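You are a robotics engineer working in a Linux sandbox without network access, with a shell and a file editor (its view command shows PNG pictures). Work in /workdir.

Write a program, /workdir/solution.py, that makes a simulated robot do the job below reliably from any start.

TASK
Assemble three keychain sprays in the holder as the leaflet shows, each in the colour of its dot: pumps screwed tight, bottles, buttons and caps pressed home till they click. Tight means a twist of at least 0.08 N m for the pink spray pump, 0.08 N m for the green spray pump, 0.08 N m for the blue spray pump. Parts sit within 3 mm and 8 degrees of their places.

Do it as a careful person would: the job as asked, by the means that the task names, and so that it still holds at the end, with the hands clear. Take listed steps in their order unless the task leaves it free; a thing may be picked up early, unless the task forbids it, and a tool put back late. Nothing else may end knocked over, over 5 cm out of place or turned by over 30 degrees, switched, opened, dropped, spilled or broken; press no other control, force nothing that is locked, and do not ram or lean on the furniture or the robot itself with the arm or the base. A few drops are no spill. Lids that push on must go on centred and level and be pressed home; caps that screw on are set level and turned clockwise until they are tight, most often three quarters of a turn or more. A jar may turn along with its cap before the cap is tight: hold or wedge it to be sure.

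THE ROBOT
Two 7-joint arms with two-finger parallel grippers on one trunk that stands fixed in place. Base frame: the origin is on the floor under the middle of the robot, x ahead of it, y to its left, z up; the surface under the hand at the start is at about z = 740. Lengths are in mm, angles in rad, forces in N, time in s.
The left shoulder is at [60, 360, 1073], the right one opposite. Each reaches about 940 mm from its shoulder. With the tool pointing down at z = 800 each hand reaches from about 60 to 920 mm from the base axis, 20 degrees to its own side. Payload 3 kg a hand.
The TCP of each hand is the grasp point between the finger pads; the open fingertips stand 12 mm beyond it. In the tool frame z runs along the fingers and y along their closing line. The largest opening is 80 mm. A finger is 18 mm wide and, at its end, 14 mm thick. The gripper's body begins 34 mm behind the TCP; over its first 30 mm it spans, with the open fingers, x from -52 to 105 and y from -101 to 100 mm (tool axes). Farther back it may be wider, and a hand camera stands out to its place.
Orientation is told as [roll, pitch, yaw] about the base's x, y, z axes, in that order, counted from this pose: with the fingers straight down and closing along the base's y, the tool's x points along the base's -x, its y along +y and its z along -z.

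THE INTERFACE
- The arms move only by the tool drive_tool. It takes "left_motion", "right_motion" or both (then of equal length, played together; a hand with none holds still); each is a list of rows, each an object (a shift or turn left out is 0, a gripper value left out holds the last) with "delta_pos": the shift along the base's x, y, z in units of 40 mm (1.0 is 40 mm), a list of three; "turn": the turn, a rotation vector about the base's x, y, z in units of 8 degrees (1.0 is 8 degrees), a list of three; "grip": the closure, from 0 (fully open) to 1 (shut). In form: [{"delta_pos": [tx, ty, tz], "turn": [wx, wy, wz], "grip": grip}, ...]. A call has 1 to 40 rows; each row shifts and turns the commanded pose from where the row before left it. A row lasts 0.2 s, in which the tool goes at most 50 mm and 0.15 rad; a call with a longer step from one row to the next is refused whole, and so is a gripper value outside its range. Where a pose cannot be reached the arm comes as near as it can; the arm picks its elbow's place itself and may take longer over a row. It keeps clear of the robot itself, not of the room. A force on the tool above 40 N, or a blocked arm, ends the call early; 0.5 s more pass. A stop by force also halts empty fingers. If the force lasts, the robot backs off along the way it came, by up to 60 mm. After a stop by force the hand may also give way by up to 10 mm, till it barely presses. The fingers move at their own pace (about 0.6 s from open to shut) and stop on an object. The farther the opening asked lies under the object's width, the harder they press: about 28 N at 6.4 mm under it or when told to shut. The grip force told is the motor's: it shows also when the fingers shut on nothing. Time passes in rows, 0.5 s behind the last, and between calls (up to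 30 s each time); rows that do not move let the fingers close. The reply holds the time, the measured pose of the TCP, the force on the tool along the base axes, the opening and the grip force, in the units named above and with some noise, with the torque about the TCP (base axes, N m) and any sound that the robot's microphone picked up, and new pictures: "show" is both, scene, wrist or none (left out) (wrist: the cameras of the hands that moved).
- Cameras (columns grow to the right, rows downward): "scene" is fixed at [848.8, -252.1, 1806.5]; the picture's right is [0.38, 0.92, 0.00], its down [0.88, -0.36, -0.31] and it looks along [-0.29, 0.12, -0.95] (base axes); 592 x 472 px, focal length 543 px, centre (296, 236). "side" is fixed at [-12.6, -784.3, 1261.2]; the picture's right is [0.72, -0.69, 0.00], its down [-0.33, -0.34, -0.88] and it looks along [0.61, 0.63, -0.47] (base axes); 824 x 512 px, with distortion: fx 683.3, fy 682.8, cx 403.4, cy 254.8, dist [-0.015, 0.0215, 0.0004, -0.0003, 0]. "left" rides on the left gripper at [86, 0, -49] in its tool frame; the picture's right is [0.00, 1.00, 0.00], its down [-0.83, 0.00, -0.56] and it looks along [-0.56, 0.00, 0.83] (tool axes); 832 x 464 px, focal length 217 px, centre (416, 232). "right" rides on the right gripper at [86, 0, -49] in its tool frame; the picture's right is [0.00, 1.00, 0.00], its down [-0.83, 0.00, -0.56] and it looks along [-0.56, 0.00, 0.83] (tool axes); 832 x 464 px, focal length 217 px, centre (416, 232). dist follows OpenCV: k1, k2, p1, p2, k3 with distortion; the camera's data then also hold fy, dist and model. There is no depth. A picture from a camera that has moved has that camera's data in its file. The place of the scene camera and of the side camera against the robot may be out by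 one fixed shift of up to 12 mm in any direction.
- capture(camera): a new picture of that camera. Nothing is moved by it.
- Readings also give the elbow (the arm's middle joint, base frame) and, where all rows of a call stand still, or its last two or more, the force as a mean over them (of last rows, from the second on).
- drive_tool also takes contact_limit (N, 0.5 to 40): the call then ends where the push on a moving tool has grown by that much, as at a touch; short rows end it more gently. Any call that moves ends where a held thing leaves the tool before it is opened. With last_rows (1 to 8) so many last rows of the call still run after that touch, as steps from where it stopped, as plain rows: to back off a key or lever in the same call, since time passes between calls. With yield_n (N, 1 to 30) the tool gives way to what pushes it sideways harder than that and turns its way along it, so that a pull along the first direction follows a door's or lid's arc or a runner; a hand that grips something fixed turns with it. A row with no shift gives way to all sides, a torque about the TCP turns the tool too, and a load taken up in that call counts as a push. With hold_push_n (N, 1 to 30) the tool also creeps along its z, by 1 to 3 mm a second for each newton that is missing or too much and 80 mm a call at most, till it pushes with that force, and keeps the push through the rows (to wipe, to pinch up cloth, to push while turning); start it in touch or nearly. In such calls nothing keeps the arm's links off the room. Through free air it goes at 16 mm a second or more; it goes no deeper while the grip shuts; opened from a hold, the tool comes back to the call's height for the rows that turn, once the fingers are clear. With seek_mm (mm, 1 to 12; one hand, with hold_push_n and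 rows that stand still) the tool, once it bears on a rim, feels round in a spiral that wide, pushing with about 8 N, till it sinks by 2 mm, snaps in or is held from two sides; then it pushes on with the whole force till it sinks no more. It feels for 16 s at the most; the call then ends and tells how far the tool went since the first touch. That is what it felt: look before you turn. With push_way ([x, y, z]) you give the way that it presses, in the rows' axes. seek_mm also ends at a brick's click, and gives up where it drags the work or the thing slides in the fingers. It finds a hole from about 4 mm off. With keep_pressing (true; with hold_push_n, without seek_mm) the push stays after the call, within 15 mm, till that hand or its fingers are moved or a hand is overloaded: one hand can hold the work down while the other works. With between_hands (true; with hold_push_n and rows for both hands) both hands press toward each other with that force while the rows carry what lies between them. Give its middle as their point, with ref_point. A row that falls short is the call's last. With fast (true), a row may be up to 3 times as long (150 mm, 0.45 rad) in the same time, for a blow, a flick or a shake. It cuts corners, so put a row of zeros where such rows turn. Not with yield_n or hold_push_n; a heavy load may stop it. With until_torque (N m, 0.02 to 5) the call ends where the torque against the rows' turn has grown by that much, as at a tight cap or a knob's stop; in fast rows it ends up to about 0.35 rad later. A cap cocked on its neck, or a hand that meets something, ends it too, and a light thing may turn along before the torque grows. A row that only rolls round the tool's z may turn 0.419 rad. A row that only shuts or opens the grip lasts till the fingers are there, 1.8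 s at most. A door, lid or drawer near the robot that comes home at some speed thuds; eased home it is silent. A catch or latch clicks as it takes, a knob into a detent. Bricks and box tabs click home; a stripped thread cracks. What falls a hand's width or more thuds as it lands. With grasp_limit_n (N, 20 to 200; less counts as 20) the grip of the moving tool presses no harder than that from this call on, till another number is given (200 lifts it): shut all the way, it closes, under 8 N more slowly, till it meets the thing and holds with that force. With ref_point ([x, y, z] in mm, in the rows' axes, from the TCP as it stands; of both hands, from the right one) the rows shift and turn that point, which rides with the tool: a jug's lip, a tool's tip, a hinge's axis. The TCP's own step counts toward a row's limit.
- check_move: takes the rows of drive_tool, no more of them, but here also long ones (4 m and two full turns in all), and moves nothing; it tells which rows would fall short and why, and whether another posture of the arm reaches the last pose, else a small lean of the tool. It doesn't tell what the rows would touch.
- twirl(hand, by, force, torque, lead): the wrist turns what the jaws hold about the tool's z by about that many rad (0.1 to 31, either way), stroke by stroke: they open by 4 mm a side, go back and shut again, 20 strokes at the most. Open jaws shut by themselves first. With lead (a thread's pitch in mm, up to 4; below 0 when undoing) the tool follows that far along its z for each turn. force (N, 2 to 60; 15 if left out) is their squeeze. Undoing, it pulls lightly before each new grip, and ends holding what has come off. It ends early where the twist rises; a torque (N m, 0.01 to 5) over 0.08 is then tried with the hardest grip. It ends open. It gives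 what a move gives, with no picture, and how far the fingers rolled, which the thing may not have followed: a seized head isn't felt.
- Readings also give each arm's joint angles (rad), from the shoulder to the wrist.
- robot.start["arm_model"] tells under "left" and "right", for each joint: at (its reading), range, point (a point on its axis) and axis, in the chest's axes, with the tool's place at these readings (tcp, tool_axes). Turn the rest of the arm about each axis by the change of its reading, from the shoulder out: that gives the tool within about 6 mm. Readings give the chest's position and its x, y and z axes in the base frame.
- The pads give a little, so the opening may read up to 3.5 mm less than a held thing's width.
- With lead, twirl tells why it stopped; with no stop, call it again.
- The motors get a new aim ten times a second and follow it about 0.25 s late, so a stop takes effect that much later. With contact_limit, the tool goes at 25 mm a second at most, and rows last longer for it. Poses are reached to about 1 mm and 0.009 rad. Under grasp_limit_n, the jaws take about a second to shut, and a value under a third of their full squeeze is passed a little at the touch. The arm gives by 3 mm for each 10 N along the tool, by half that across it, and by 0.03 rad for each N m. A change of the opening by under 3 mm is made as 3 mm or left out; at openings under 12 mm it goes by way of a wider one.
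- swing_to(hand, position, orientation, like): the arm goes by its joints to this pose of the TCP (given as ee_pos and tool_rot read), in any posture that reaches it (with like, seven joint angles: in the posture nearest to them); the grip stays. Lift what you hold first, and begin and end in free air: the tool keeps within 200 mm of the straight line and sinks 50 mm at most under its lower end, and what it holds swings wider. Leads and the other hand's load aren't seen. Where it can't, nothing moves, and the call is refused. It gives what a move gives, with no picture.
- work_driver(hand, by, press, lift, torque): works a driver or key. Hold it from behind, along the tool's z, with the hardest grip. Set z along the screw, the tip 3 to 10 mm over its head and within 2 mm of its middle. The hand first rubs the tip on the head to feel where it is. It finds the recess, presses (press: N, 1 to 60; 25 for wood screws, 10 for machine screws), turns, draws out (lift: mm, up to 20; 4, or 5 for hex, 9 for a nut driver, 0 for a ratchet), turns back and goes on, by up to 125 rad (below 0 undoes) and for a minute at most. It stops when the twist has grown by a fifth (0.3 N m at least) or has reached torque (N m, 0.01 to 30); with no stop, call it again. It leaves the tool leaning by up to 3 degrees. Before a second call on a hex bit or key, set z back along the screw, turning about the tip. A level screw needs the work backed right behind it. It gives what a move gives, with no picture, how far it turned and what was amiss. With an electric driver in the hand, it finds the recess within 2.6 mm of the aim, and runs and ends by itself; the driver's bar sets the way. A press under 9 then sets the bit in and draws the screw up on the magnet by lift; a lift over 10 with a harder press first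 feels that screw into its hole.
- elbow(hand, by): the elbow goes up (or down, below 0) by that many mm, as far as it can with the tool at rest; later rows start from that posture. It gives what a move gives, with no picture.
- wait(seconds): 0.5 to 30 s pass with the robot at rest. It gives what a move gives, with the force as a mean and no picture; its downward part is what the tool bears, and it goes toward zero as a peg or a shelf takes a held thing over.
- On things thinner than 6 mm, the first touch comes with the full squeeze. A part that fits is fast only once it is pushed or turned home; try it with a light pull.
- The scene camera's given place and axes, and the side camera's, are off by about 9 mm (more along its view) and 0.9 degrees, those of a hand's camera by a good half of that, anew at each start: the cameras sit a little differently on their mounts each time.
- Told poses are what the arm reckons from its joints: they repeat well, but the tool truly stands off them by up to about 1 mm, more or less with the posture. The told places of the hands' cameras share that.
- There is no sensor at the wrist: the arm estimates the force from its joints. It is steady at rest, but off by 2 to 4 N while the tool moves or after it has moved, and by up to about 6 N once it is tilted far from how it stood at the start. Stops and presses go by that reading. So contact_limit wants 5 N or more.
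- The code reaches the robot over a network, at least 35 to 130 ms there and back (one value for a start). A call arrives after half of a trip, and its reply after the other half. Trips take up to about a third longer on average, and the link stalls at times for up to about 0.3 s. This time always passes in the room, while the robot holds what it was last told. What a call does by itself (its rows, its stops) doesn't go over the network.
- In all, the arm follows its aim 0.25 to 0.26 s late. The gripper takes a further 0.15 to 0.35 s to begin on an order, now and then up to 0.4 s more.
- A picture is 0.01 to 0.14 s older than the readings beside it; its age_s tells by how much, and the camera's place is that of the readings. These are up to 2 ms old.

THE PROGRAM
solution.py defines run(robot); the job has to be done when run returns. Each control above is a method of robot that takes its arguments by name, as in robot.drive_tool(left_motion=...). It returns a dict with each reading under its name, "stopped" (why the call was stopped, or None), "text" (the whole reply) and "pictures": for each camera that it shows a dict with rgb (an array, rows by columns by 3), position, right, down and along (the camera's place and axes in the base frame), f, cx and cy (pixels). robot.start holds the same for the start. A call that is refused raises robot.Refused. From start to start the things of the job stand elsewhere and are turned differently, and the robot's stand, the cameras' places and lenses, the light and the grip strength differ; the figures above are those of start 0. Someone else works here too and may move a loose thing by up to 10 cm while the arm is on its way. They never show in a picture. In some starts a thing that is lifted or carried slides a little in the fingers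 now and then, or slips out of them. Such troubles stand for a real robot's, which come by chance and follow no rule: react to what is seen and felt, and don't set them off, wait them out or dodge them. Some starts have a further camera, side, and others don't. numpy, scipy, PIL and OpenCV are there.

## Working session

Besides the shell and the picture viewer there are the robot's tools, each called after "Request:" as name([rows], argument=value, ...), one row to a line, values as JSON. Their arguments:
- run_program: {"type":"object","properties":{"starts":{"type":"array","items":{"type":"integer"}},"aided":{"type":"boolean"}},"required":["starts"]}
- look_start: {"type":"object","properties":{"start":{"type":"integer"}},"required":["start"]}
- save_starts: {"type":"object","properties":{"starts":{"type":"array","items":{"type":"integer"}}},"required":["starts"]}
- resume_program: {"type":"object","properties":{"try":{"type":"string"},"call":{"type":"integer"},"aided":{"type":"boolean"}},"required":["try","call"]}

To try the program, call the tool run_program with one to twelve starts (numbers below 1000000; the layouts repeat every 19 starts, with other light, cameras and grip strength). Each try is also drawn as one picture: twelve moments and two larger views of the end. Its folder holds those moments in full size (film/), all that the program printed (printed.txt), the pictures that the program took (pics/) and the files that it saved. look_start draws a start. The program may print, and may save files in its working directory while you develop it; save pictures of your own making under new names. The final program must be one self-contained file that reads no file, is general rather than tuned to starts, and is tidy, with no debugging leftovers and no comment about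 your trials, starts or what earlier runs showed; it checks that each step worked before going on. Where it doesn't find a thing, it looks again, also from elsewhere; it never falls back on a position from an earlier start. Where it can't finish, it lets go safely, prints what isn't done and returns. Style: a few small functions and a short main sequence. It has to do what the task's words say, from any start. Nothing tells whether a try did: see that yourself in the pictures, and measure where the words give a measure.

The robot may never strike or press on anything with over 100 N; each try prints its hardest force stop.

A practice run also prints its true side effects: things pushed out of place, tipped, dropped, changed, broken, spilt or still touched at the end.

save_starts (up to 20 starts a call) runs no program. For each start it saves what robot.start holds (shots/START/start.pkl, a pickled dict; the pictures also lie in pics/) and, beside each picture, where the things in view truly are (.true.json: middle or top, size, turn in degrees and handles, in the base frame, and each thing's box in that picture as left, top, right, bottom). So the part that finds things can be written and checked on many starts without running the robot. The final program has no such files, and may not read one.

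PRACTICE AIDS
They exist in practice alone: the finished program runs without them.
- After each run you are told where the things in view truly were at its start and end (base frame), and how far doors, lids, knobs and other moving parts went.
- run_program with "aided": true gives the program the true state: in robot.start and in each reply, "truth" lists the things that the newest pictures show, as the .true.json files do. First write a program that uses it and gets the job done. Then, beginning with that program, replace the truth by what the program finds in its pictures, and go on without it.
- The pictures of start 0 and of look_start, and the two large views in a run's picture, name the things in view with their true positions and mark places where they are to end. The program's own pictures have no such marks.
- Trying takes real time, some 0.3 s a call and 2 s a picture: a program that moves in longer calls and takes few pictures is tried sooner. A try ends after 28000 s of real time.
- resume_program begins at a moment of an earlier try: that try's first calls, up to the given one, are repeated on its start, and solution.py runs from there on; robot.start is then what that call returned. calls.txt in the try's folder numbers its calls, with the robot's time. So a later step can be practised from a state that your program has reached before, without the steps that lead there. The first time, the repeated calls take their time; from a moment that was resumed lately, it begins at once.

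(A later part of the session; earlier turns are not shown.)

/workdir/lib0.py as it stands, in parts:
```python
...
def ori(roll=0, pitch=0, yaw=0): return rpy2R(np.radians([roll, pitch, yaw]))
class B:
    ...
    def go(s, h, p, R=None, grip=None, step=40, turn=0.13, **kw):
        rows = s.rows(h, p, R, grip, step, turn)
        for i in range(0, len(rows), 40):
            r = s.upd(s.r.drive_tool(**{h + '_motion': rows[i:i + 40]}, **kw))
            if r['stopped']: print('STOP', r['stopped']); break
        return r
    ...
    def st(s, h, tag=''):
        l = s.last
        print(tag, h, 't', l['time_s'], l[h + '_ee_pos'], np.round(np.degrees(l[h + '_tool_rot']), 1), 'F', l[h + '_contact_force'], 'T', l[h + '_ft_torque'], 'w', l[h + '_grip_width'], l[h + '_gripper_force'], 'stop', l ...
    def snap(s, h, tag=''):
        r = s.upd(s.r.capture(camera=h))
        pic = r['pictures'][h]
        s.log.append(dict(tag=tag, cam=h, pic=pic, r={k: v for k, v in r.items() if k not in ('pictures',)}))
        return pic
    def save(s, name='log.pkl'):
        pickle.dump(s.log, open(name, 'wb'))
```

Request:
run_program(starts=[0], aided=true)

```text
start 0: the program ran to its end; ended at 41 s after 35 calls; force stops 0; side effects: none; picture: runs/002_start0/film.png
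truly, at the start (base frame, mm): pink bottle bumper middle [554.0, 93.0, 759.0], turned -150.0 degrees; pink key ring collar middle [543.0, 301.0, 762.0], turned 180.0 degrees; green bottle bumper middle [605.0, 328.0, 759.0], turned -78.0 degrees; green key ring collar middle [543.0, 161.0, 762.0], turned -180.0 degrees; blue bottle bumper middle [608.0, 238.0, 759.0], turned -13.0 degrees; blue key ring collar middle [543.0, 231.0, 762.0], turned 180.0 degrees; pink mini bottle middle [465.0, 3.0, 764.0], turned -180.0 degrees; pink spray pump middle [556.0, -564.0, 751.0], turned -139.0 degrees; pink spray button middle [559.0, -159.0, 754.0], turned -73.0 degrees; pink dust cap middle [636.0, -436.0, 760.0], turned 125.0 degrees; green mini bottle middle [735.0, 175.0, 765.0], turned -11.0 degrees; green spray pump middle [758.0, -6.0, 760.0], turned -66.0 degrees; green spray button middle [716.0, -453.0, 746.0], turned 178.0 degrees; green dust cap middle [484.0, -381.0, 760.0], turned 144.0 degrees; blue mini bottle middle [682.0, 221.0, 765.0], turned 57.0 degrees; blue spray pump middle [778.0, -345.0, 760.0], turned -47.0 degrees
truly, at the end (base frame, mm): pink bottle bumper middle [554.0, 93.0, 759.0], turned -150.0 degrees; pink key ring collar middle [543.0, 301.0, 762.0], turned -180.0 degrees; green bottle bumper middle [605.0, 328.0, 759.0], turned -78.0 degrees; green key ring collar middle [543.0, 161.0, 762.0], turned -180.0 degrees; blue bottle bumper middle [608.0, 238.0, 759.0], turned -13.0 degrees; blue key ring collar middle [543.0, 231.0, 762.0], turned -180.0 degrees; pink mini bottle middle [465.0, 3.0, 764.0], turned -180.0 degrees; pink spray pump middle [556.0, -564.0, 751.0], turned -139.0 degrees; pink spray button middle [559.0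, -159.0, 754.0], turned -73.0 degrees; pink dust cap middle [636.0, -436.0, 760.0], turned 125.0 degrees; green mini bottle middle [735.0, 175.0, 765.0], turned -11.0 degrees; green spray pump middle [756.0, -7.0, 760.0], turned -150.0 degrees; green spray button middle [716.0, -453.0, 746.0], turned 178.0 degrees; green dust cap middle [484.0, -381.0, 760.0], turned 144.0 degrees; blue mini bottle middle [682.0, 221.0, 765.0], turned 56.0 degrees; blue spray pump middle [776.0, -348.0, 759.0], turned -125.0 degrees
p None {}
taken
{'position': array([474.7,  61.6, 899.3]), 'right': array([0.0019, 1.    , 0.0018]), 'down': array([-0.0694, -0.0017,  0.9976]), 'along': array([ 0.9976, -0.002 ,  0.0694]), 'f': 216.9, 'cx': 416.0, 'cy': 232.0, 'age_s': 0.095}
 left t 6.8 [789.4, 118.8, 950.1] [  0.  -35.    0.3] F [-1.0, 0.6, -0.5] T [-0.08, -0.18, 0.06] w 80.0 0.0 stop None {}
 left t 8.3 [720.0, 120.4, 850.0] [ -0.2 -35.3  -0.1] F [-0.2, -0.3, 0.7] T [-0.01, -0.06, 0.01] w 80.0 0.0 stop None {}
 left t 9.8 [791.3, 40.1, 950.4] [  0.3 -34.9   0. ] F [-0.7, 0.1, -1.2] T [-0.11, -0.18, -0.05] w 80.0 0.1 stop None {}
 left t 11.3 [719.6, 40.8, 850.2] [  0.  -35.2   0.1] F [-0.5, -0.4, -0.7] T [-0.08, -0.08, 0.0] w 80.0 0.0 stop None {}
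 left t 12.8 [789.9, -40.7, 949.6] [  0.2 -34.9  -0.3] F [0.6, 0.6, -1.2] T [-0.17, -0.08, -0.16] w 80.0 0.0 stop None {}
 left t 14.4 [719.6, -40.1, 850.0] [ -0.1 -35.2  -0.3] F [0.3, 1.0, 1.5] T [-0.13, 0.14, 0.05] w 80.0 0.0 stop None {}
 left t 16.1 [600.1, 0.2, 850.8] [-0.3  0.1  0.1] F [-0.6, -0.2, -0.9] T [-0.02, -0.1, -0.05] w 80.0 0.0 stop None {}
 left t 18.0 [589.9, 199.9, 808.4] [-0.1  0.1 -0.1] F [-1.3, -1.7, 0.9] T [0.18, -0.25, -0.15] w 80.0 0.0 stop None {}
 left t 19.4 [700.7, 200.1, 820.5] [0.5 0.4 0.5] F [-1.2, -0.1, -1.1] T [-0.03, -0.22, -0.1] w 80.0 0.0 stop None {}
 left t 21.7 [500.1, 3.2, 820.2] [ 0.1 -0.3 -0.2] F [0.2, 0.0, -0.6] T [-0.04, -0.02, 0.12] w 80.0 0.0 stop None {}
 left t 24.2 [499.4, 300.2, 999.4] [-0.4 -0.3  0. ] F [-0.6, -1.3, -0.6] T [0.09, -0.04, -0.04] w 80.0 0.2 stop None {}
 right t 26.8 [575.2, -564.6, 899.9] [0.1 0.1 0.1] F [-1.0, -0.2, 0.0] T [0.0, -0.11, 0.02] w 80.0 0.1 stop None {}
 right t 28.0 [574.9, -563.4, 779.8] [0. 0. 0.] F [-0.9, 1.2, 3.0] T [-0.11, -0.02, 0.31] w 80.0 0.0 stop None {}
 right t 30.1 [574.6, -564.1, 780.3] [-0.1  0.1 50. ] F [-0.5, 2.0, 0.0] T [-0.12, -0.06, -0.11] w 80.0 0.1 stop None {}
 right t 32.3 [575.4, -564.7, 849.6] [ 0.2 -0.2 -0.6] F [0.6, 1.4, -0.7] T [-0.08, 0.13, 0.08] w 80.0 0.0 stop None {}
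 right t 35.1 [569.6, -158.5, 849.8] [-0.3 -0.2  0.3] F [0.2, -0.5, 2.0] T [0.03, 0.05, 0.14] w 80.0 0.0 stop None {}
 right t 36.1 [565.1, -158.8, 770.6] [0.1 0.2 0.4] F [0.9, 1.2, 0.8] T [-0.17, 0.07, 0.0] w 80.0 0.0 stop None {}
 right t 38.6 [565.0, -159.0, 769.5] [  0.   -0.1 -60.3] F [-2.1, 2.9, 2.6] T [-0.13, -0.02, 0.16] w 79.8 0.1 stop None {}
 right t 41.1 [570.6, -158.2, 849.1] [0.  0.3 0.3] F [-1.2, 0.4, 0.2] T [0.04, -0.11, 0.06] w 80.0 0.1 stop None {}
```

```bash
cd /workdir; ls -R runs/002_start0 | head -70; head -60 runs/002_start0/printed.txt | cut -c1-700; head -20 runs/002_start0/calls.txt | cut -c1-200
```

```text
runs/002_start0:
calls.txt
film
film.png
log.pkl
pics
printed.txt
solution.py

runs/002_start0/film:
00_0s.png
01_7s.png
02_7s.png
03_13s.png
04_18s.png
05_24s.png
06_24s.png
07_30s.png
08_36s.png
09_41s.png
10_41s.png
11_41s.png

runs/002_start0/pics:
000_left.json
000_left.png
000_right.json
000_right.png
000_scene.json
000_scene.png
000_side.json
000_side.png
002_left.json
002_left.png
005_left.json
005_left.png
007_left.json
007_left.png
009_left.json
009_left.png
011_left.json
011_left.png
014_left.json
014_left.png
016_left.json
016_left.png
018_left.json
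018_left.png
021_left.json
021_left.png
023_left.json
023_left.png
025_left.json
025_left.png
030_right.json
030_right.png
033_right.json
033_right.png
038_right.json
038_right.png
040_right.json
040_right.png
dict_keys(['stopped', 'text', 'time_s', 'left_ee_pos', 'left_tool_rot', 'left_contact_force', 'left_ft_torque', 'left_grip_width', 'left_gripper_force', 'left_joint angles', 'left_elbow', 'right_ee_pos', 'right_tool_rot', 'right_contact_force', 'right_ft_torque', 'right_grip_width', 'right_gripper_force', 'right_joint angles', 'right_elbow', 'chest position', 'chest axes', 'truth', 'pictures', 'arm_model'])
['Refused', 'start']
time_s: 4.8
left_ee_pos: [559.9, 61.0, 949.3]
left_tool_rot: [0.005, -1.045, -0.005]
left_contact_force: [-1.6, 1.3, 1.0]
left_ft_torque: [-0.15, -0.06, -0.1]
left_grip_width: 80.0
left_gripper_force: 0.1
left_joint angles: [-1.075, -1.3, 1.859, 2.227, 2.133, 0.169, -0.661]
left_elbow: [-18.1, 48.9, 1134.9]
right_ee_pos: [448.0, -276.1, 1096.6]
right_tool_rot: [0.0, 0.0, 0.0]
right_contact_force: [1.0, 0.5, 1.4]
right_ft_torque: [0.02, 0.13, 0.13]
right_grip_width: 80.0
right_gripper_force: 0.1
right_joint angles: [0.103, -0.485, 0.099, 2.489, 0.051, 1.136, 0.169]
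right_elbow: [-15.1, -359.0, 1390.9]
left joints allow a turn about the tool's z of: [3.316, -3.665]
chest position: [-0.0, 0.1, 1072.9]
chest axes: [[1.0, 0.0, 0.0], [0.0, 1.0, 0.0], [0.0, 0.0, 1.0]]
dict_keys(['stopped', 'text', 'time_s', 'left_ee_pos', 'left_tool_rot', 'left_contact_force', 'left_ft_torque', 'left_grip_width', 'left_gripper_force', 'left_joint angles', 'left_elbow', 'right_ee_pos', 'right_tool_rot', 'right_contact_force', 'right_ft_torque', 'right_grip_width', 'right_gripper_force', 'right_joint angles', 'right_elbow', "left joints allow a turn about the tool's z of", 'chest position', 'chest axes', 'truth', 'pictures'])
 left t 4.8 [559.9, 61.0, 949.3] [  0.3 -59.9  -0.3] F [-1.6, 1.3, 1.0] T [-0.15, -0.06, -0.1] w 80.0 0.1 stop None {}
taken
{'position': array([474.7,  61.6, 899.3]), 'right': array([0.0019, 1.    , 0.0018]), 'down': array([-0.0694, -0.0017,  0.9976]), 'along': array([ 0.9976, -0.002 ,  0.0694]), 'f': 216.9, 'cx': 416.0, 'cy': 232.0, 'age_s': 0.095}
 left t 6.8 [789.4, 118.8, 950.1] [  0.  -35.    0.3] F [-1.0, 0.6, -0.5] T [-0.08, -0.18, 0.06] w 80.0 0.0 stop None {}
 left t 8.3 [720.0, 120.4, 850.0] [ -0.2 -35.3  -0.1] F [-0.2, -0.3, 0.7] T [-0.01, -0.06, 0.01] w 80.0 0.0 stop None {}
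 left t 9.8 [791.3, 40.1, 950.4] [  0.3 -34.9   0. ] F [-0.7, 0.1, -1.2] T [-0.11, -0.18, -0.05] w 80.0 0.1 stop None {}
 left t 11.3 [719.6, 40.8, 850.2] [  0.  -35.2   0.1] F [-0.5, -0.4, -0.7] T [-0.08, -0.08, 0.0] w 80.0 0.0 stop None {}
 left t 12.8 [789.9, -40.7, 949.6] [  0.2 -34.9  -0.3] F [0.6, 0.6, -1.2] T [-0.17, -0.08, -0.16] w 80.0 0.0 stop None {}
 left t 14.4 [719.6, -40.1, 850.0] [ -0.1 -35.2  -0.3] F [0.3, 1.0, 1.5] T [-0.13, 0.14, 0.05] w 80.0 0.0 stop None {}
 left t 16.1 [600.1, 0.2, 850.8] [-0.3  0.1  0.1] F [-0.6, -0.2, -0.9] T [-0.02, -0.1, -0.05] w 80.0 0.0 stop None {}
 left t 18.0 [589.9, 199.9, 808.4] [-0.1  0.1 -0.1] F [-1.3, -1.7, 0.9] T [0.18, -0.25, -0.15] w 80.0 0.0 stop None {}
 left t 19.4 [700.7, 200.1, 820.5] [0.5 0.4 0.5] F [-1.2, -0.1, -1.1] T [-0.03, -0.22, -0.1] w 80.0 0.0 stop None {}
 left t 21.7 [500.1, 3.2, 820.2] [ 0.1 -0.3 -0.2] F [0.2, 0.0, -0.6] T [-0.04, -0.02, 0.12] w 80.0 0.0 stop None {}
 left t 24.2 [499.4, 300.2, 999.4] [-0.4 -0.3  0. ] F [-0.6, -1.3, -0.6] T [0.09, -0.04, -0.04] w 80.0 0.2 stop None {}
 right t 26.8 [575.2, -564.6, 899.9] [0.1 0.1 0.1] F [-1.0, -0.2, 0.0] T [0.0, -0.11, 0.02] w 80.0 0.1 stop None {}
 right t 28.0 [574.9, -563.4, 779.8] [0. 0. 0.] F [-0.9, 1.2, 3.0] T [-0.11, -0.02, 0.31] w 80.0 0.0 stop None {}
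 right t 30.1 [574.6, -564.1, 780.3] [-0.1  0.1 50. ] F [-0.5, 2.0, 0.0] T [-0.12, -0.06, -0.11] w 80.0 0.1 stop None {}
 right t 32.3 [575.4, -564.7, 849.6] [ 0.2 -0.2 -0.6] F [0.6, 1.4, -0.7] T [-0.08, 0.13, 0.08] w 80.0 0.0 stop None {}
 right t 35.1 [569.6, -158.5, 849.8] [-0.3 -0.2  0.3] F [0.2, -0.5, 2.0] T [0.03, 0.05, 0.14] w 80.0 0.0 stop None {}
 right t 36.1 [565.1, -158.8, 770.6] [0.1 0.2 0.4] F [0.9, 1.2, 0.8] T [-0.17, 0.07, 0.0] w 80.0 0.0 stop None {}
 right t 38.6 [565.0, -159.0, 769.5] [  0.   -0.1 -60.3] F [-2.1, 2.9, 2.6] T [-0.13, -0.02, 0.16] w 79.8 0.1 stop None {}
 right t 41.1 [570.6, -158.2, 849.1] [0.  0.3 0.3] F [-1.2, 0.4, 0.2] T [0.04, -0.11, 0.06] w 80.0 0.1 stop None {}
1 4.8 s drive_tool
2 4.9 s capture
3 6.8 s drive_tool
4 6.8 s capture
5 8.3 s drive_tool
6 8.4 s capture
7 9.8 s drive_tool
8 9.9 s capture
9 11.3 s drive_tool
10 11.4 s capture
11 12.8 s drive_tool
12 13.0 s capture
13 14.4 s drive_tool
14 14.5 s capture
15 16.1 s drive_tool
16 16.2 s capture
17 18.0 s drive_tool
18 18.1 s capture
19 19.4 s drive_tool
20 19.4 s capture
```

```bash
cd /workdir; cat > mont.py <<'E'
import cv2,sys,numpy as np
def mont(files,out,cols=2,scale=1.0,crop=None,flip=False):
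    ims=[]
    for f in files:
        im=cv2.imread(f) if isinstance(f,str) else f
        if crop: im=im[crop[1]:crop[3],crop[0]:crop[2]]
        if flip: im=im[::-1,::-1]
        im=cv2.resize(im,None,fx=scale,fy=scale,interpolation=cv2.INTER_CUBIC)
        if isinstance(f,str): cv2.putText(im,f.split('/')[-1][:-4],(4,14),0,0.5,(0,255,255),1)
        ims.append(im)
    h=max(i.shape[0] for i in ims); w=max(i.shape[1] for i in ims)
    ims=[cv2.copyMakeBorder(i,0,h-i.shape[0],0,w-i.shape[1],0) for i in ims]
    while len(ims)%cols: ims.append(np.zeros_like(ims[0]))
    cv2.imwrite(out,np.vstack([np.hstack(ims[i:i+cols]) for i in range(0,len(ims),cols)]))
E
python3 -c "
from mont import *
import glob
fs=sorted(glob.glob('runs/002_start0/pics/0*.png'))[4:]
print(fs)
mont([fs[i] for i in (1,3,5,2,4,6)],'v/a.png',2,1.6,(160,60,680,400),True)
mont(fs[7:],'v/b.png',2,1.0)
"
```

```text
['runs/002_start0/pics/002_left.png', 'runs/002_start0/pics/005_left.png', 'runs/002_start0/pics/007_left.png', 'runs/002_start0/pics/009_left.png', 'runs/002_start0/pics/011_left.png', 'runs/002_start0/pics/014_left.png', 'runs/002_start0/pics/016_left.png', 'runs/002_start0/pics/018_left.png', 'runs/002_start0/pics/021_left.png', 'runs/002_start0/pics/023_left.png', 'runs/002_start0/pics/025_left.png', 'runs/002_start0/pics/030_right.png', 'runs/002_start0/pics/033_right.png', 'runs/002_start0/pics/038_right.png', 'runs/002_start0/pics/040_right.png']
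```

View /workdir/v/a.png

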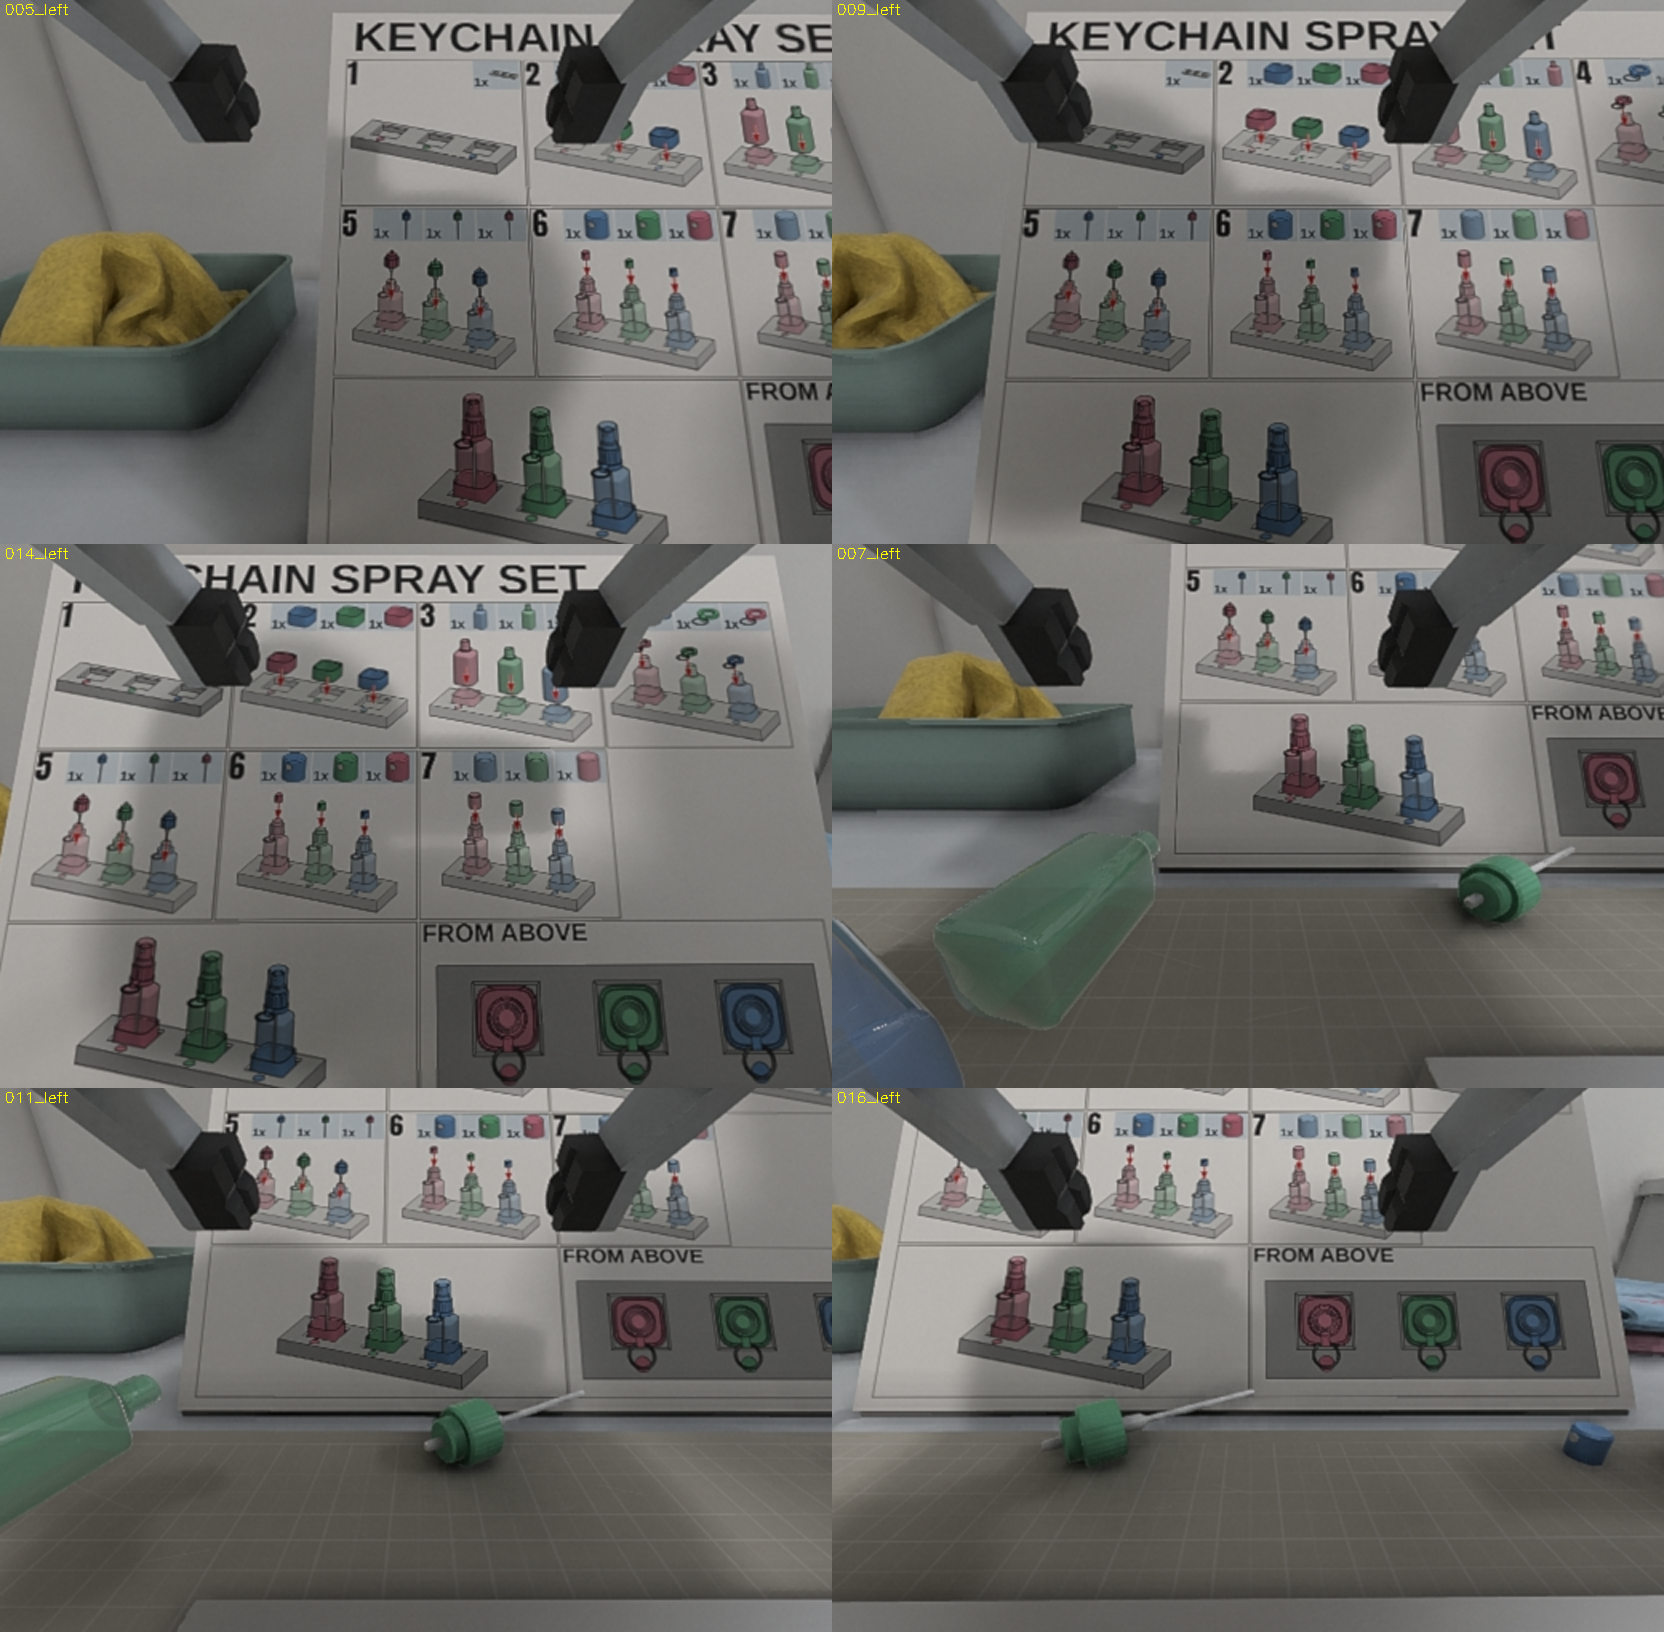

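View /workdir/v/b.png

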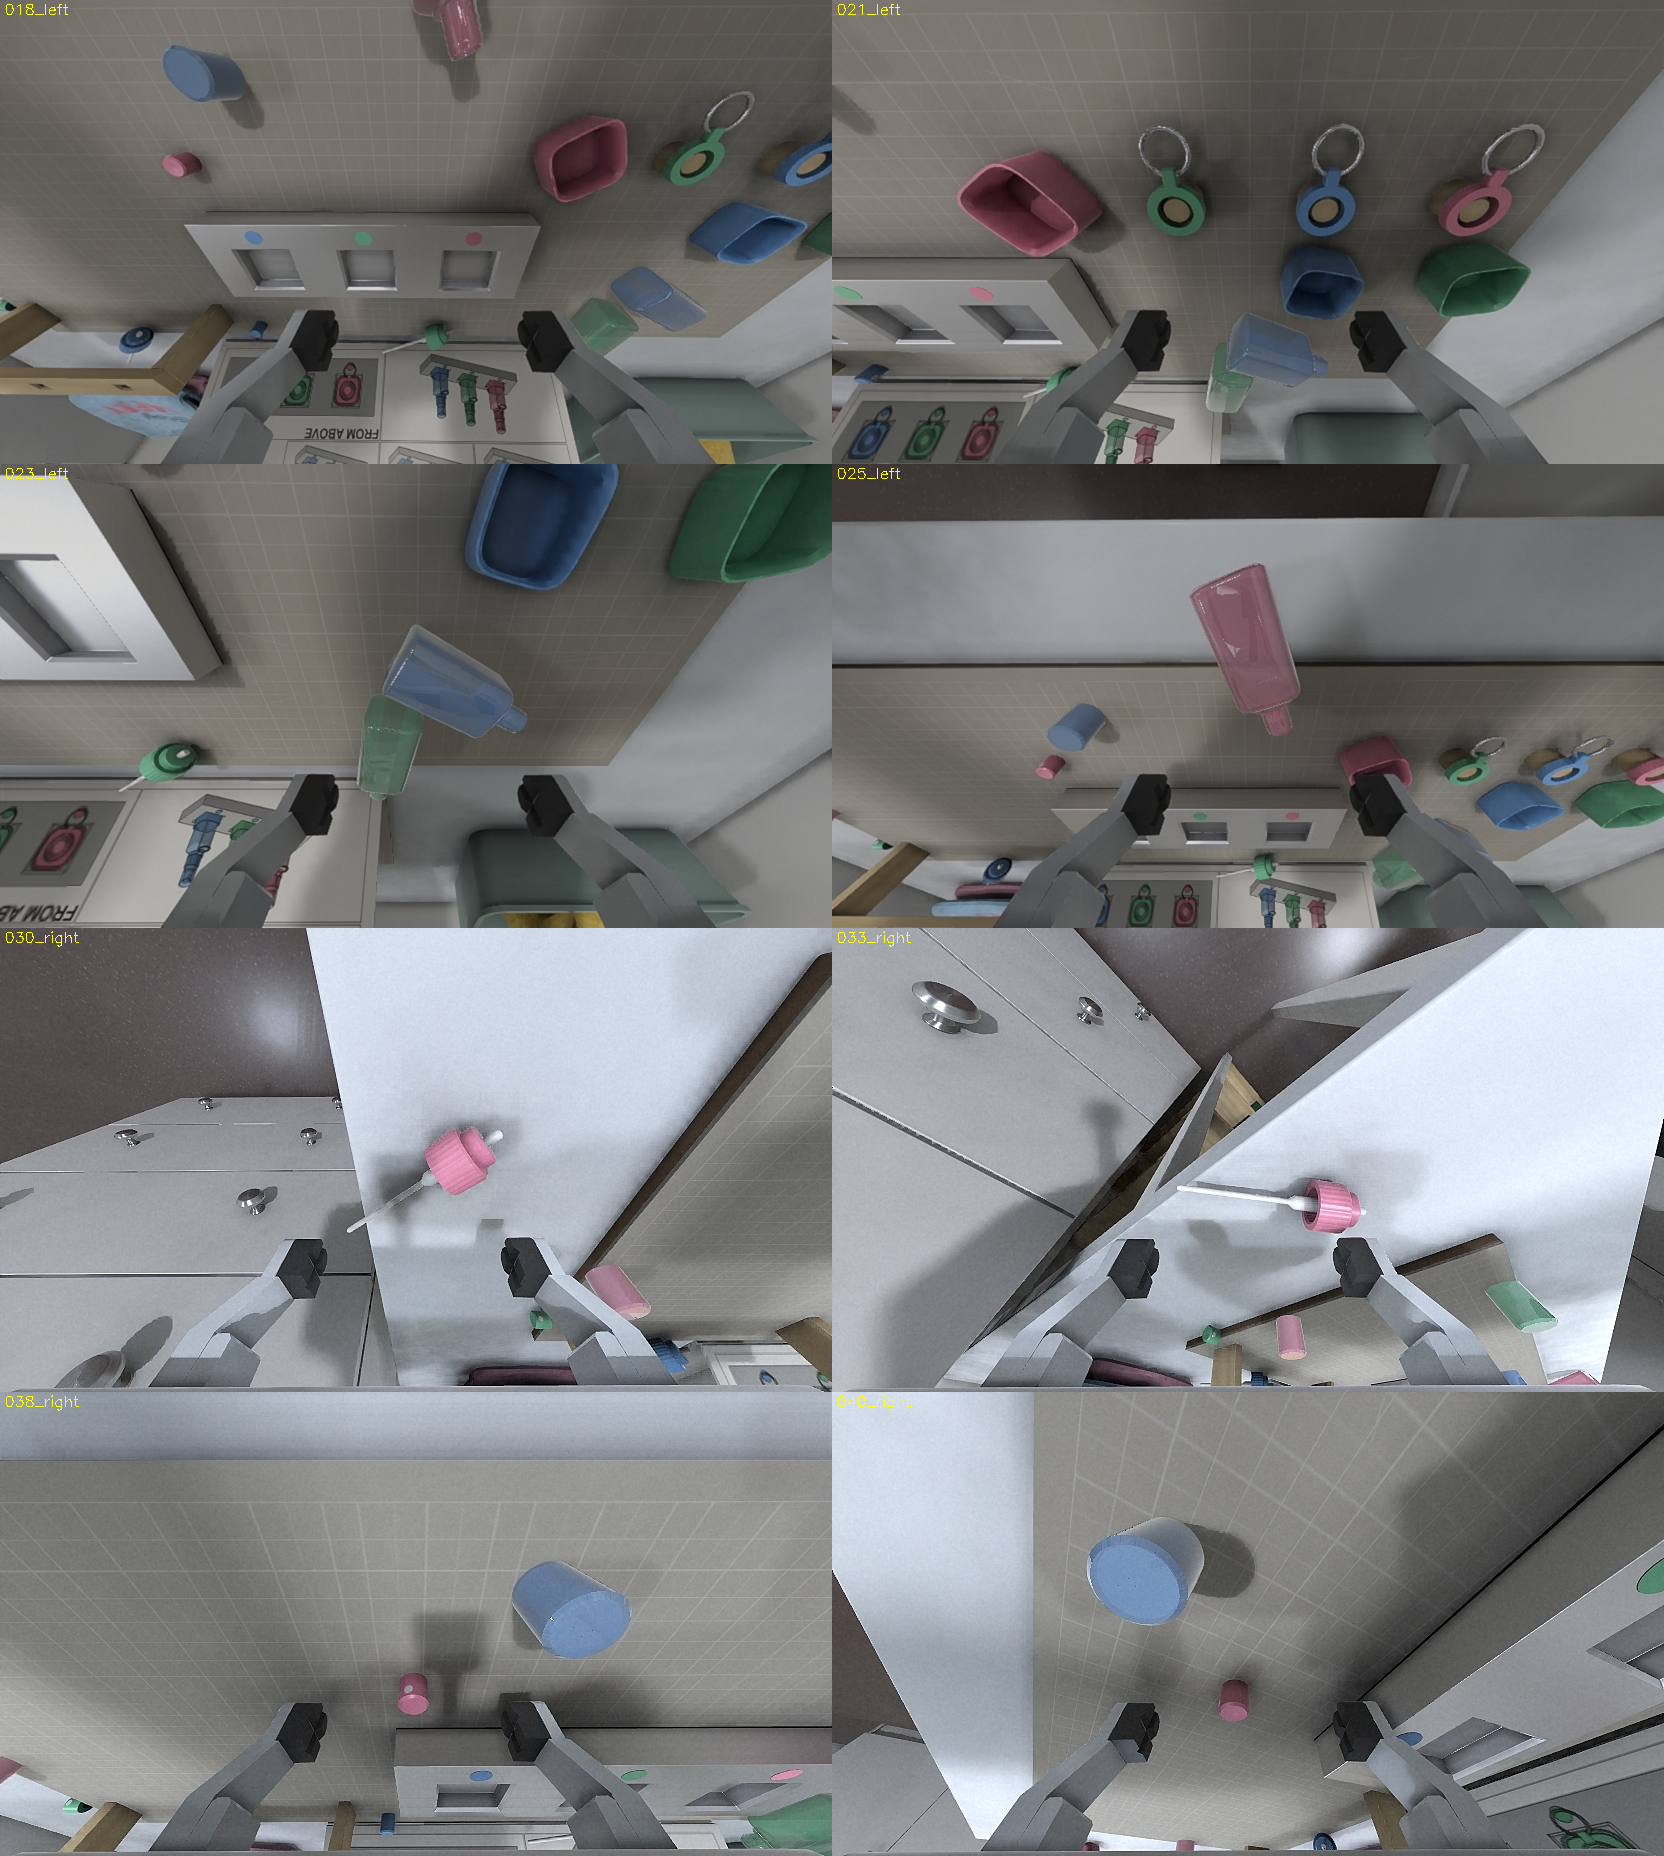

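```bash
cd /workdir; python3 - <<'E'
import pickle
for s in range(19):
    d=pickle.load(open(f'shots/{s}/start.pkl','rb'))
    print(s,[(c,p['rgb'].shape[:2],p['f'],p['cx'],p['cy'],'dist' in p) for c,p in d['pictures'].items() if c in('left','right')], d['left_tool_rot'],d['right_tool_rot'],d['chest position'])
E
cat > body.py <<'E'
def look_at(b, h, target, R, dist):
    along = R @ np.array([-0.56, 0, 0.828])
    cam = np.array(target) - along * dist
    return cam - R @ np.array([86, 0, -49.])
def run(robot):
    b = B(robot)
    H = [625, -30, 764]
    for h, sg in (('right', -1), ('left', 1)):
        o = 'left' if h == 'right' else 'right'
        b.go(o, [450, -sg * 400, 1050], ori())
        for (ro, pi, ya, d, off) in [(0, 25, 0, 220, 0), (0, 0, 0, 220, 0), (0, -20, 0, 200, 0), (0, 20, 60, 220, 0), (0, 20, -60, 220, 0), (0, 10, -110 * sg, 220, 0), (20, 20, 0, 220, 0), (-20, 20, 0, 220, 0), (0, 30, 0, 330, 0), (0, 20, 0, 200, 120), (0, 20, 0, 200, -120), (0, 10, 0, 170, 0)]:
            R = ori(ro, pi, ya)
            p = look_at(b, h, np.add(H, [0, off, 0]), R, d)
            p[2] = max(p[2], 870)
            b.go(h, p, R); b.st(h); b.snap(h, 'cal')
        for y in (0, 200, 400):
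            b.go(h, [700, sg * y, 1020], ori(0, 20, 0)); b.snap(h, 'wide')
    b.go('left', [450, 400, 1050], ori())
    b.go('right', [600, -150, 1000], ori(0, 0, 0))
    b.go('left', [600, 200, 1050], ori(0, -40, -90)); b.st('left')
    for ya in (0, 45, 90, -90):
        b.go('right', [600, -150, 1000], ori(0, 0, ya)); b.st('right'); b.snap('left', 'hand')
    b.save()
E
cat lib0.py body.py > solution.py
```

```text
0 [('right', (464, 832), 216.9, 416.0, 232.0, False), ('left', (464, 832), 216.9, 416.0, 232.0, False)] [0.0, 0.0, 0.0] [0.0, 0.0, 0.0] [-0.0, 0.1, 1072.9]
1 [('right', (464, 832), 216.9, 416.0, 232.0, False), ('left', (464, 832), 216.9, 416.0, 232.0, False)] [0.002, -0.001, 0.002] [0.0, 0.0, 0.0] [0.0, 0.1, 1073.1]
2 [('right', (464, 832), 216.9, 416.0, 232.0, False), ('left', (464, 832), 216.9, 416.0, 232.0, False)] [0.0, 0.0, 0.0] [0.0, 0.0, 0.0] [-0.1, -0.1, 1072.9]
3 [('right', (464, 832), 216.9, 416.0, 232.0, False), ('left', (464, 832), 216.9, 416.0, 232.0, False)] [0.0, -0.002, 0.002] [0.0, 0.002, 0.0] [-0.1, 0.1, 1073.0]
4 [('right', (464, 832), 216.9, 416.0, 232.0, False), ('left', (464, 832), 216.9, 416.0, 232.0, False)] [0.002, 0.002, 0.002] [0.0, 0.0, 0.002] [-0.1, -0.1, 1072.9]
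5 [('right', (464, 832), 216.9, 416.0, 232.0, False), ('left', (464, 832), 216.9, 416.0, 232.0, False)] [0.0, 0.0, 0.0] [0.0, 0.0, 0.0] [-0.0, 0.1, 1073.0]
6 [('right', (464, 832), 216.9, 416.0, 232.0, False), ('left', (464, 832), 216.9, 416.0, 232.0, False)] [-0.002, -0.002, 0.0] [0.0, 0.0, 0.0] [-0.1, -0.3, 1073.0]
7 [('right', (464, 832), 216.9, 416.0, 232.0, False), ('left', (464, 832), 216.9, 416.0, 232.0, False)] [-0.001, 0.002, -0.002] [0.0, 0.0, 0.0] [0.1, 0.0, 1072.9]
8 [('right', (464, 832), 216.9, 416.0, 232.0, False), ('left', (464, 832), 216.9, 416.0, 232.0, False)] [0.0, 0.0, 0.0] [-0.002, 0.001, 0.002] [0.1, -0.0, 1072.9]
9 [('right', (464, 832), 216.9, 416.0, 232.0, False), ('left', (464, 832), 216.9, 416.0, 232.0, False)] [-0.002, 0.002, 0.0] [0.0, 0.002, 0.002] [0.0, 0.0, 1072.9]
10 [('right', (464, 832), 216.9, 416.0, 232.0, False), ('left', (464, 832), 216.9, 416.0, 232.0, False)] [0.0, 0.0, 0.0] [0.002, 0.002, 0.002] [0.1, -0.1, 1072.9]
11 [('right', (464, 832), 216.9, 416.0, 232.0, False), ('left', (464, 832), 216.9, 416.0, 232.0, False)] [0.0, -0.002, 0.0] [0.0, 0.0, 0.0] [-0.0, 0.1, 1073.0]
12 [('right', (464, 832), 216.9, 416.0, 232.0, False), ('left', (464, 832), 216.9, 416.0, 232.0, False)] [0.0, 0.0, 0.0] [0.0, 0.0, 0.002] [0.1, 0.2, 1073.0]
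13 [('right', (464, 832), 216.9, 416.0, 232.0, False), ('left', (464, 832), 216.9, 416.0, 232.0, False)] [0.0, 0.0, 0.002] [0.0, -0.002, 0.0] [-0.0, -0.0, 1072.9]
14 [('right', (464, 832), 216.9, 416.0, 232.0, False), ('left', (464, 832), 216.9, 416.0, 232.0, False)] [0.0, 0.0, 0.0] [0.0, 0.0, 0.002] [-0.0, -0.1, 1073.1]
15 [('right', (464, 832), 216.9, 416.0, 232.0, False), ('left', (464, 832), 216.9, 416.0, 232.0, False)] [0.0, 0.0, 0.002] [0.002, -0.002, 0.0] [0.1, 0.0, 1072.8]
16 [('right', (464, 832), 216.9, 416.0, 232.0, False), ('left', (464, 832), 216.9, 416.0, 232.0, False)] [-0.002, 0.0, 0.002] [0.0, 0.0, 0.0] [0.1, -0.1, 1073.0]
17 [('right', (464, 832), 216.9, 416.0, 232.0, False), ('left', (464, 832), 216.9, 416.0, 232.0, False)] [-0.002, 0.002, 0.002] [0.0, 0.0, 0.0] [0.1, -0.0, 1073.1]
18 [('right', (464, 832), 216.9, 416.0, 232.0, False), ('left', (464, 832), 216.9, 416.0, 232.0, False)] [0.0, 0.0, 0.002] [0.0, 0.0, 0.0] [-0.0, 0.0, 1072.9]
```

Request:
run_program(starts=[0], aided=true)

```text
start 0: the program ran to its end; ended at 99 s after 73 calls; force stops 0; side effects: none; picture: runs/003_start0/film.png
truly, at the start (base frame, mm): pink bottle bumper middle [554.0, 93.0, 759.0], turned -150.0 degrees; pink key ring collar middle [543.0, 301.0, 762.0], turned 180.0 degrees; green bottle bumper middle [605.0, 328.0, 759.0], turned -78.0 degrees; green key ring collar middle [543.0, 161.0, 762.0], turned -180.0 degrees; blue bottle bumper middle [608.0, 238.0, 759.0], turned -13.0 degrees; blue key ring collar middle [543.0, 231.0, 762.0], turned 180.0 degrees; pink mini bottle middle [465.0, 3.0, 764.0], turned -180.0 degrees; pink spray pump middle [556.0, -564.0, 751.0], turned -139.0 degrees; pink spray button middle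 [559.0, -159.0, 754.0], turned -73.0 degrees; pink dust cap middle [636.0, -436.0, 760.0], turned 125.0 degrees; green mini bottle middle [735.0, 175.0, 765.0], turned -11.0 degrees; green spray pump middle [758.0, -6.0, 760.0], turned -66.0 degrees; green spray button middle [716.0, -453.0, 746.0], turned 178.0 degrees; green dust cap middle [484.0, -381.0, 760.0], turned 144.0 degrees; blue mini bottle middle [682.0, 221.0, 765.0], turned 57.0 degrees; blue spray pump middle [778.0, -345.0, 760.0], turned -47.0 degrees
truly, at the end (base frame, mm): pink bottle bumper middle [554.0, 93.0, 759.0], turned -150.0 degrees; pink key ring collar middle [543.0, 301.0, 762.0], turned 180.0 degrees; green bottle bumper middle [605.0, 328.0, 759.0], turned -78.0 degrees; green key ring collar middle [543.0, 161.0, 762.0], turned -180.0 degrees; blue bottle bumper middle [608.0, 238.0, 759.0], turned -13.0 degrees; blue key ring collar middle [543.0, 231.0, 762.0], turned 180.0 degrees; pink mini bottle middle [465.0, 3.0, 764.0], turned -180.0 degrees; pink spray pump middle [556.0, -564.0, 751.0], turned -139.0 degrees; pink spray button middle [559.0, -159.0, 754.0], turned -73.0 degrees; pink dust cap middle [636.0, -436.0, 760.0], turned 125.0 degrees; green mini bottle middle [735.0, 175.0, 765.0], turned -11.0 degrees; green spray pump middle [758.0, -6.0, 760.0], turned -66.0 degrees; green spray button middle [716.0, -453.0, 746.0], turned 178.0 degrees; green dust cap middle [484.0, -381.0, 760.0], turned 144.0 degrees; blue mini bottle middle [682.0, 221.0, 765.0], turned 57.0 degrees; blue spray pump middle [778.0, -345.0, 760.0], turned -47.0 degrees
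651.2, -29.1, 1006.9] [-0.1 29.9  0.1] F [-0.3, -0.5, 1.3] T [0.03, 0.02, 0.24] w 80.0 0.0 stop None {}
 right t 29.8 [639.5, 89.6, 881.8] [ 0.  20.1  0.2] F [-0.5, 1.8, 2.5] T [-0.12, -0.16, 0.09] w 80.0 0.1 stop None {}
 right t 31.7 [640.8, -149.6, 882.8] [ 0.3 19.9  0.3] F [1.0, 1.2, 0.6] T [-0.05, 0.1, 0.16] w 80.0 0.0 stop None {}
 right t 33.4 [632.4, -29.7, 870.3] [-0.1 10.5 -0.6] F [-0.2, 0.1, 0.6] T [-0.06, 0.03, 0.02] w 80.0 0.2 stop None {}
 left t 45.7 [647.1, -28.2, 900.1] [ 0.2 24.9  0.2] F [-1.2, -1.5, -1.9] T [0.14, -0.02, -0.14] w 80.0 0.1 stop None {}
 left t 47.9 [587.6, -30.7, 896.7] [-0.3  0.1  0.1] F [-0.5, 1.0, 0.0] T [-0.07, -0.11, -0.03] w 80.0 0.1 stop None {}
 left t 49.3 [561.3, -31.1, 871.5] [  0.1 -20.2  -0.2] F [-1.0, -0.7, -1.1] T [-0.03, -0.2, -0.04] w 80.0 0.0 stop None {}
 left t 52.1 [630.5, -20.8, 901.0] [ 0.2 20.2 59.8] F [-1.2, -0.9, -1.1] T [0.1, -0.1, -0.04] w 80.0 0.1 stop None {}
 left t 56.2 [630.1, -39.0, 902.4] [ -0.3  19.9 -59.9] F [-1.4, 2.4, -1.4] T [-0.28, -0.16, 0.02] w 80.0 0.0 stop None {}
 left t 58.4 [629.9, -17.8, 901.7] [   0.3    9.9 -109.8] F [-1.4, 0.7, 0.1] T [-0.28, -0.08, 0.08] w 80.0 0.0 stop None {}
 left t 61.7 [631.4, -64.2, 895.8] [ 15.6  21.2 -18.7] F [-0.9, 0.4, -1.1] T [-0.08, 0.02, -0.02] w 80.0 0.0 stop None {}
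 left t 63.9 [631.7, 15.4, 894.0] [-20.1  19.8   0.1] F [-1.0, -0.5, -1.7] T [-0.03, 0.02, 0.01] w 80.0 0.0 stop None {}
 left t 65.9 [650.0, -23.9, 994.1] [-2.3 29.1 -0.5] F [0.0, -0.8, 0.7] T [-0.02, 0.0, -0.14] w 80.0 0.0 stop None {}
 left t 67.8 [640.1, 89.5, 882.8] [ 0.  20.   0.3] F [-2.2, -0.5, -0.7] T [0.07, -0.2, -0.1] w 80.0 0.0 stop None {}
 left t 70.2 [639.5, -112.0, 882.4] [-0.2 20.  -0.2] F [-1.8, 0.9, -0.8] T [-0.03, -0.05, -0.14] w 80.0 0.0 stop None {}
 left t 71.8 [632.0, -29.5, 870.2] [-0.2 10.  -0.3] F [-0.5, -2.4, -0.8] T [0.13, -0.11, -0.13] w 80.0 0.1 stop None {}
 left t 86.8 [599.1, 201.3, 1050.4] [ -0.1 -39.8 -90.1] F [-0.3, -0.6, -0.4] T [0.08, 0.03, 0.03] w 80.0 0.0 stop None {}
 right t 87.6 [600.6, -150.2, 1000.1] [0.1 0.4 0. ] F [0.7, 2.9, 2.0] T [-0.39, 0.06, 0.06] w 80.0 0.1 stop None {}
 right t 89.8 [599.8, -150.7, 1000.3] [ 0.  -0.2 45. ] F [0.0, 1.6, 1.8] T [-0.17, -0.04, 0.12] w 80.0 0.0 stop None {}
 right t 92.0 [600.0, -149.8, 1000.2] [ 0.  -0.2 90.1] F [0.2, 0.1, 0.5] T [-0.12, 0.03, 0.14] w 80.0 0.0 stop None {}
 right t 98.5 [599.1, -148.0, 999.6] [ -0.2   0.2 -89.9] F [0.4, -0.4, 1.6] T [0.15, -0.07, 0.07] w 80.0 0.0 stop None {}
```

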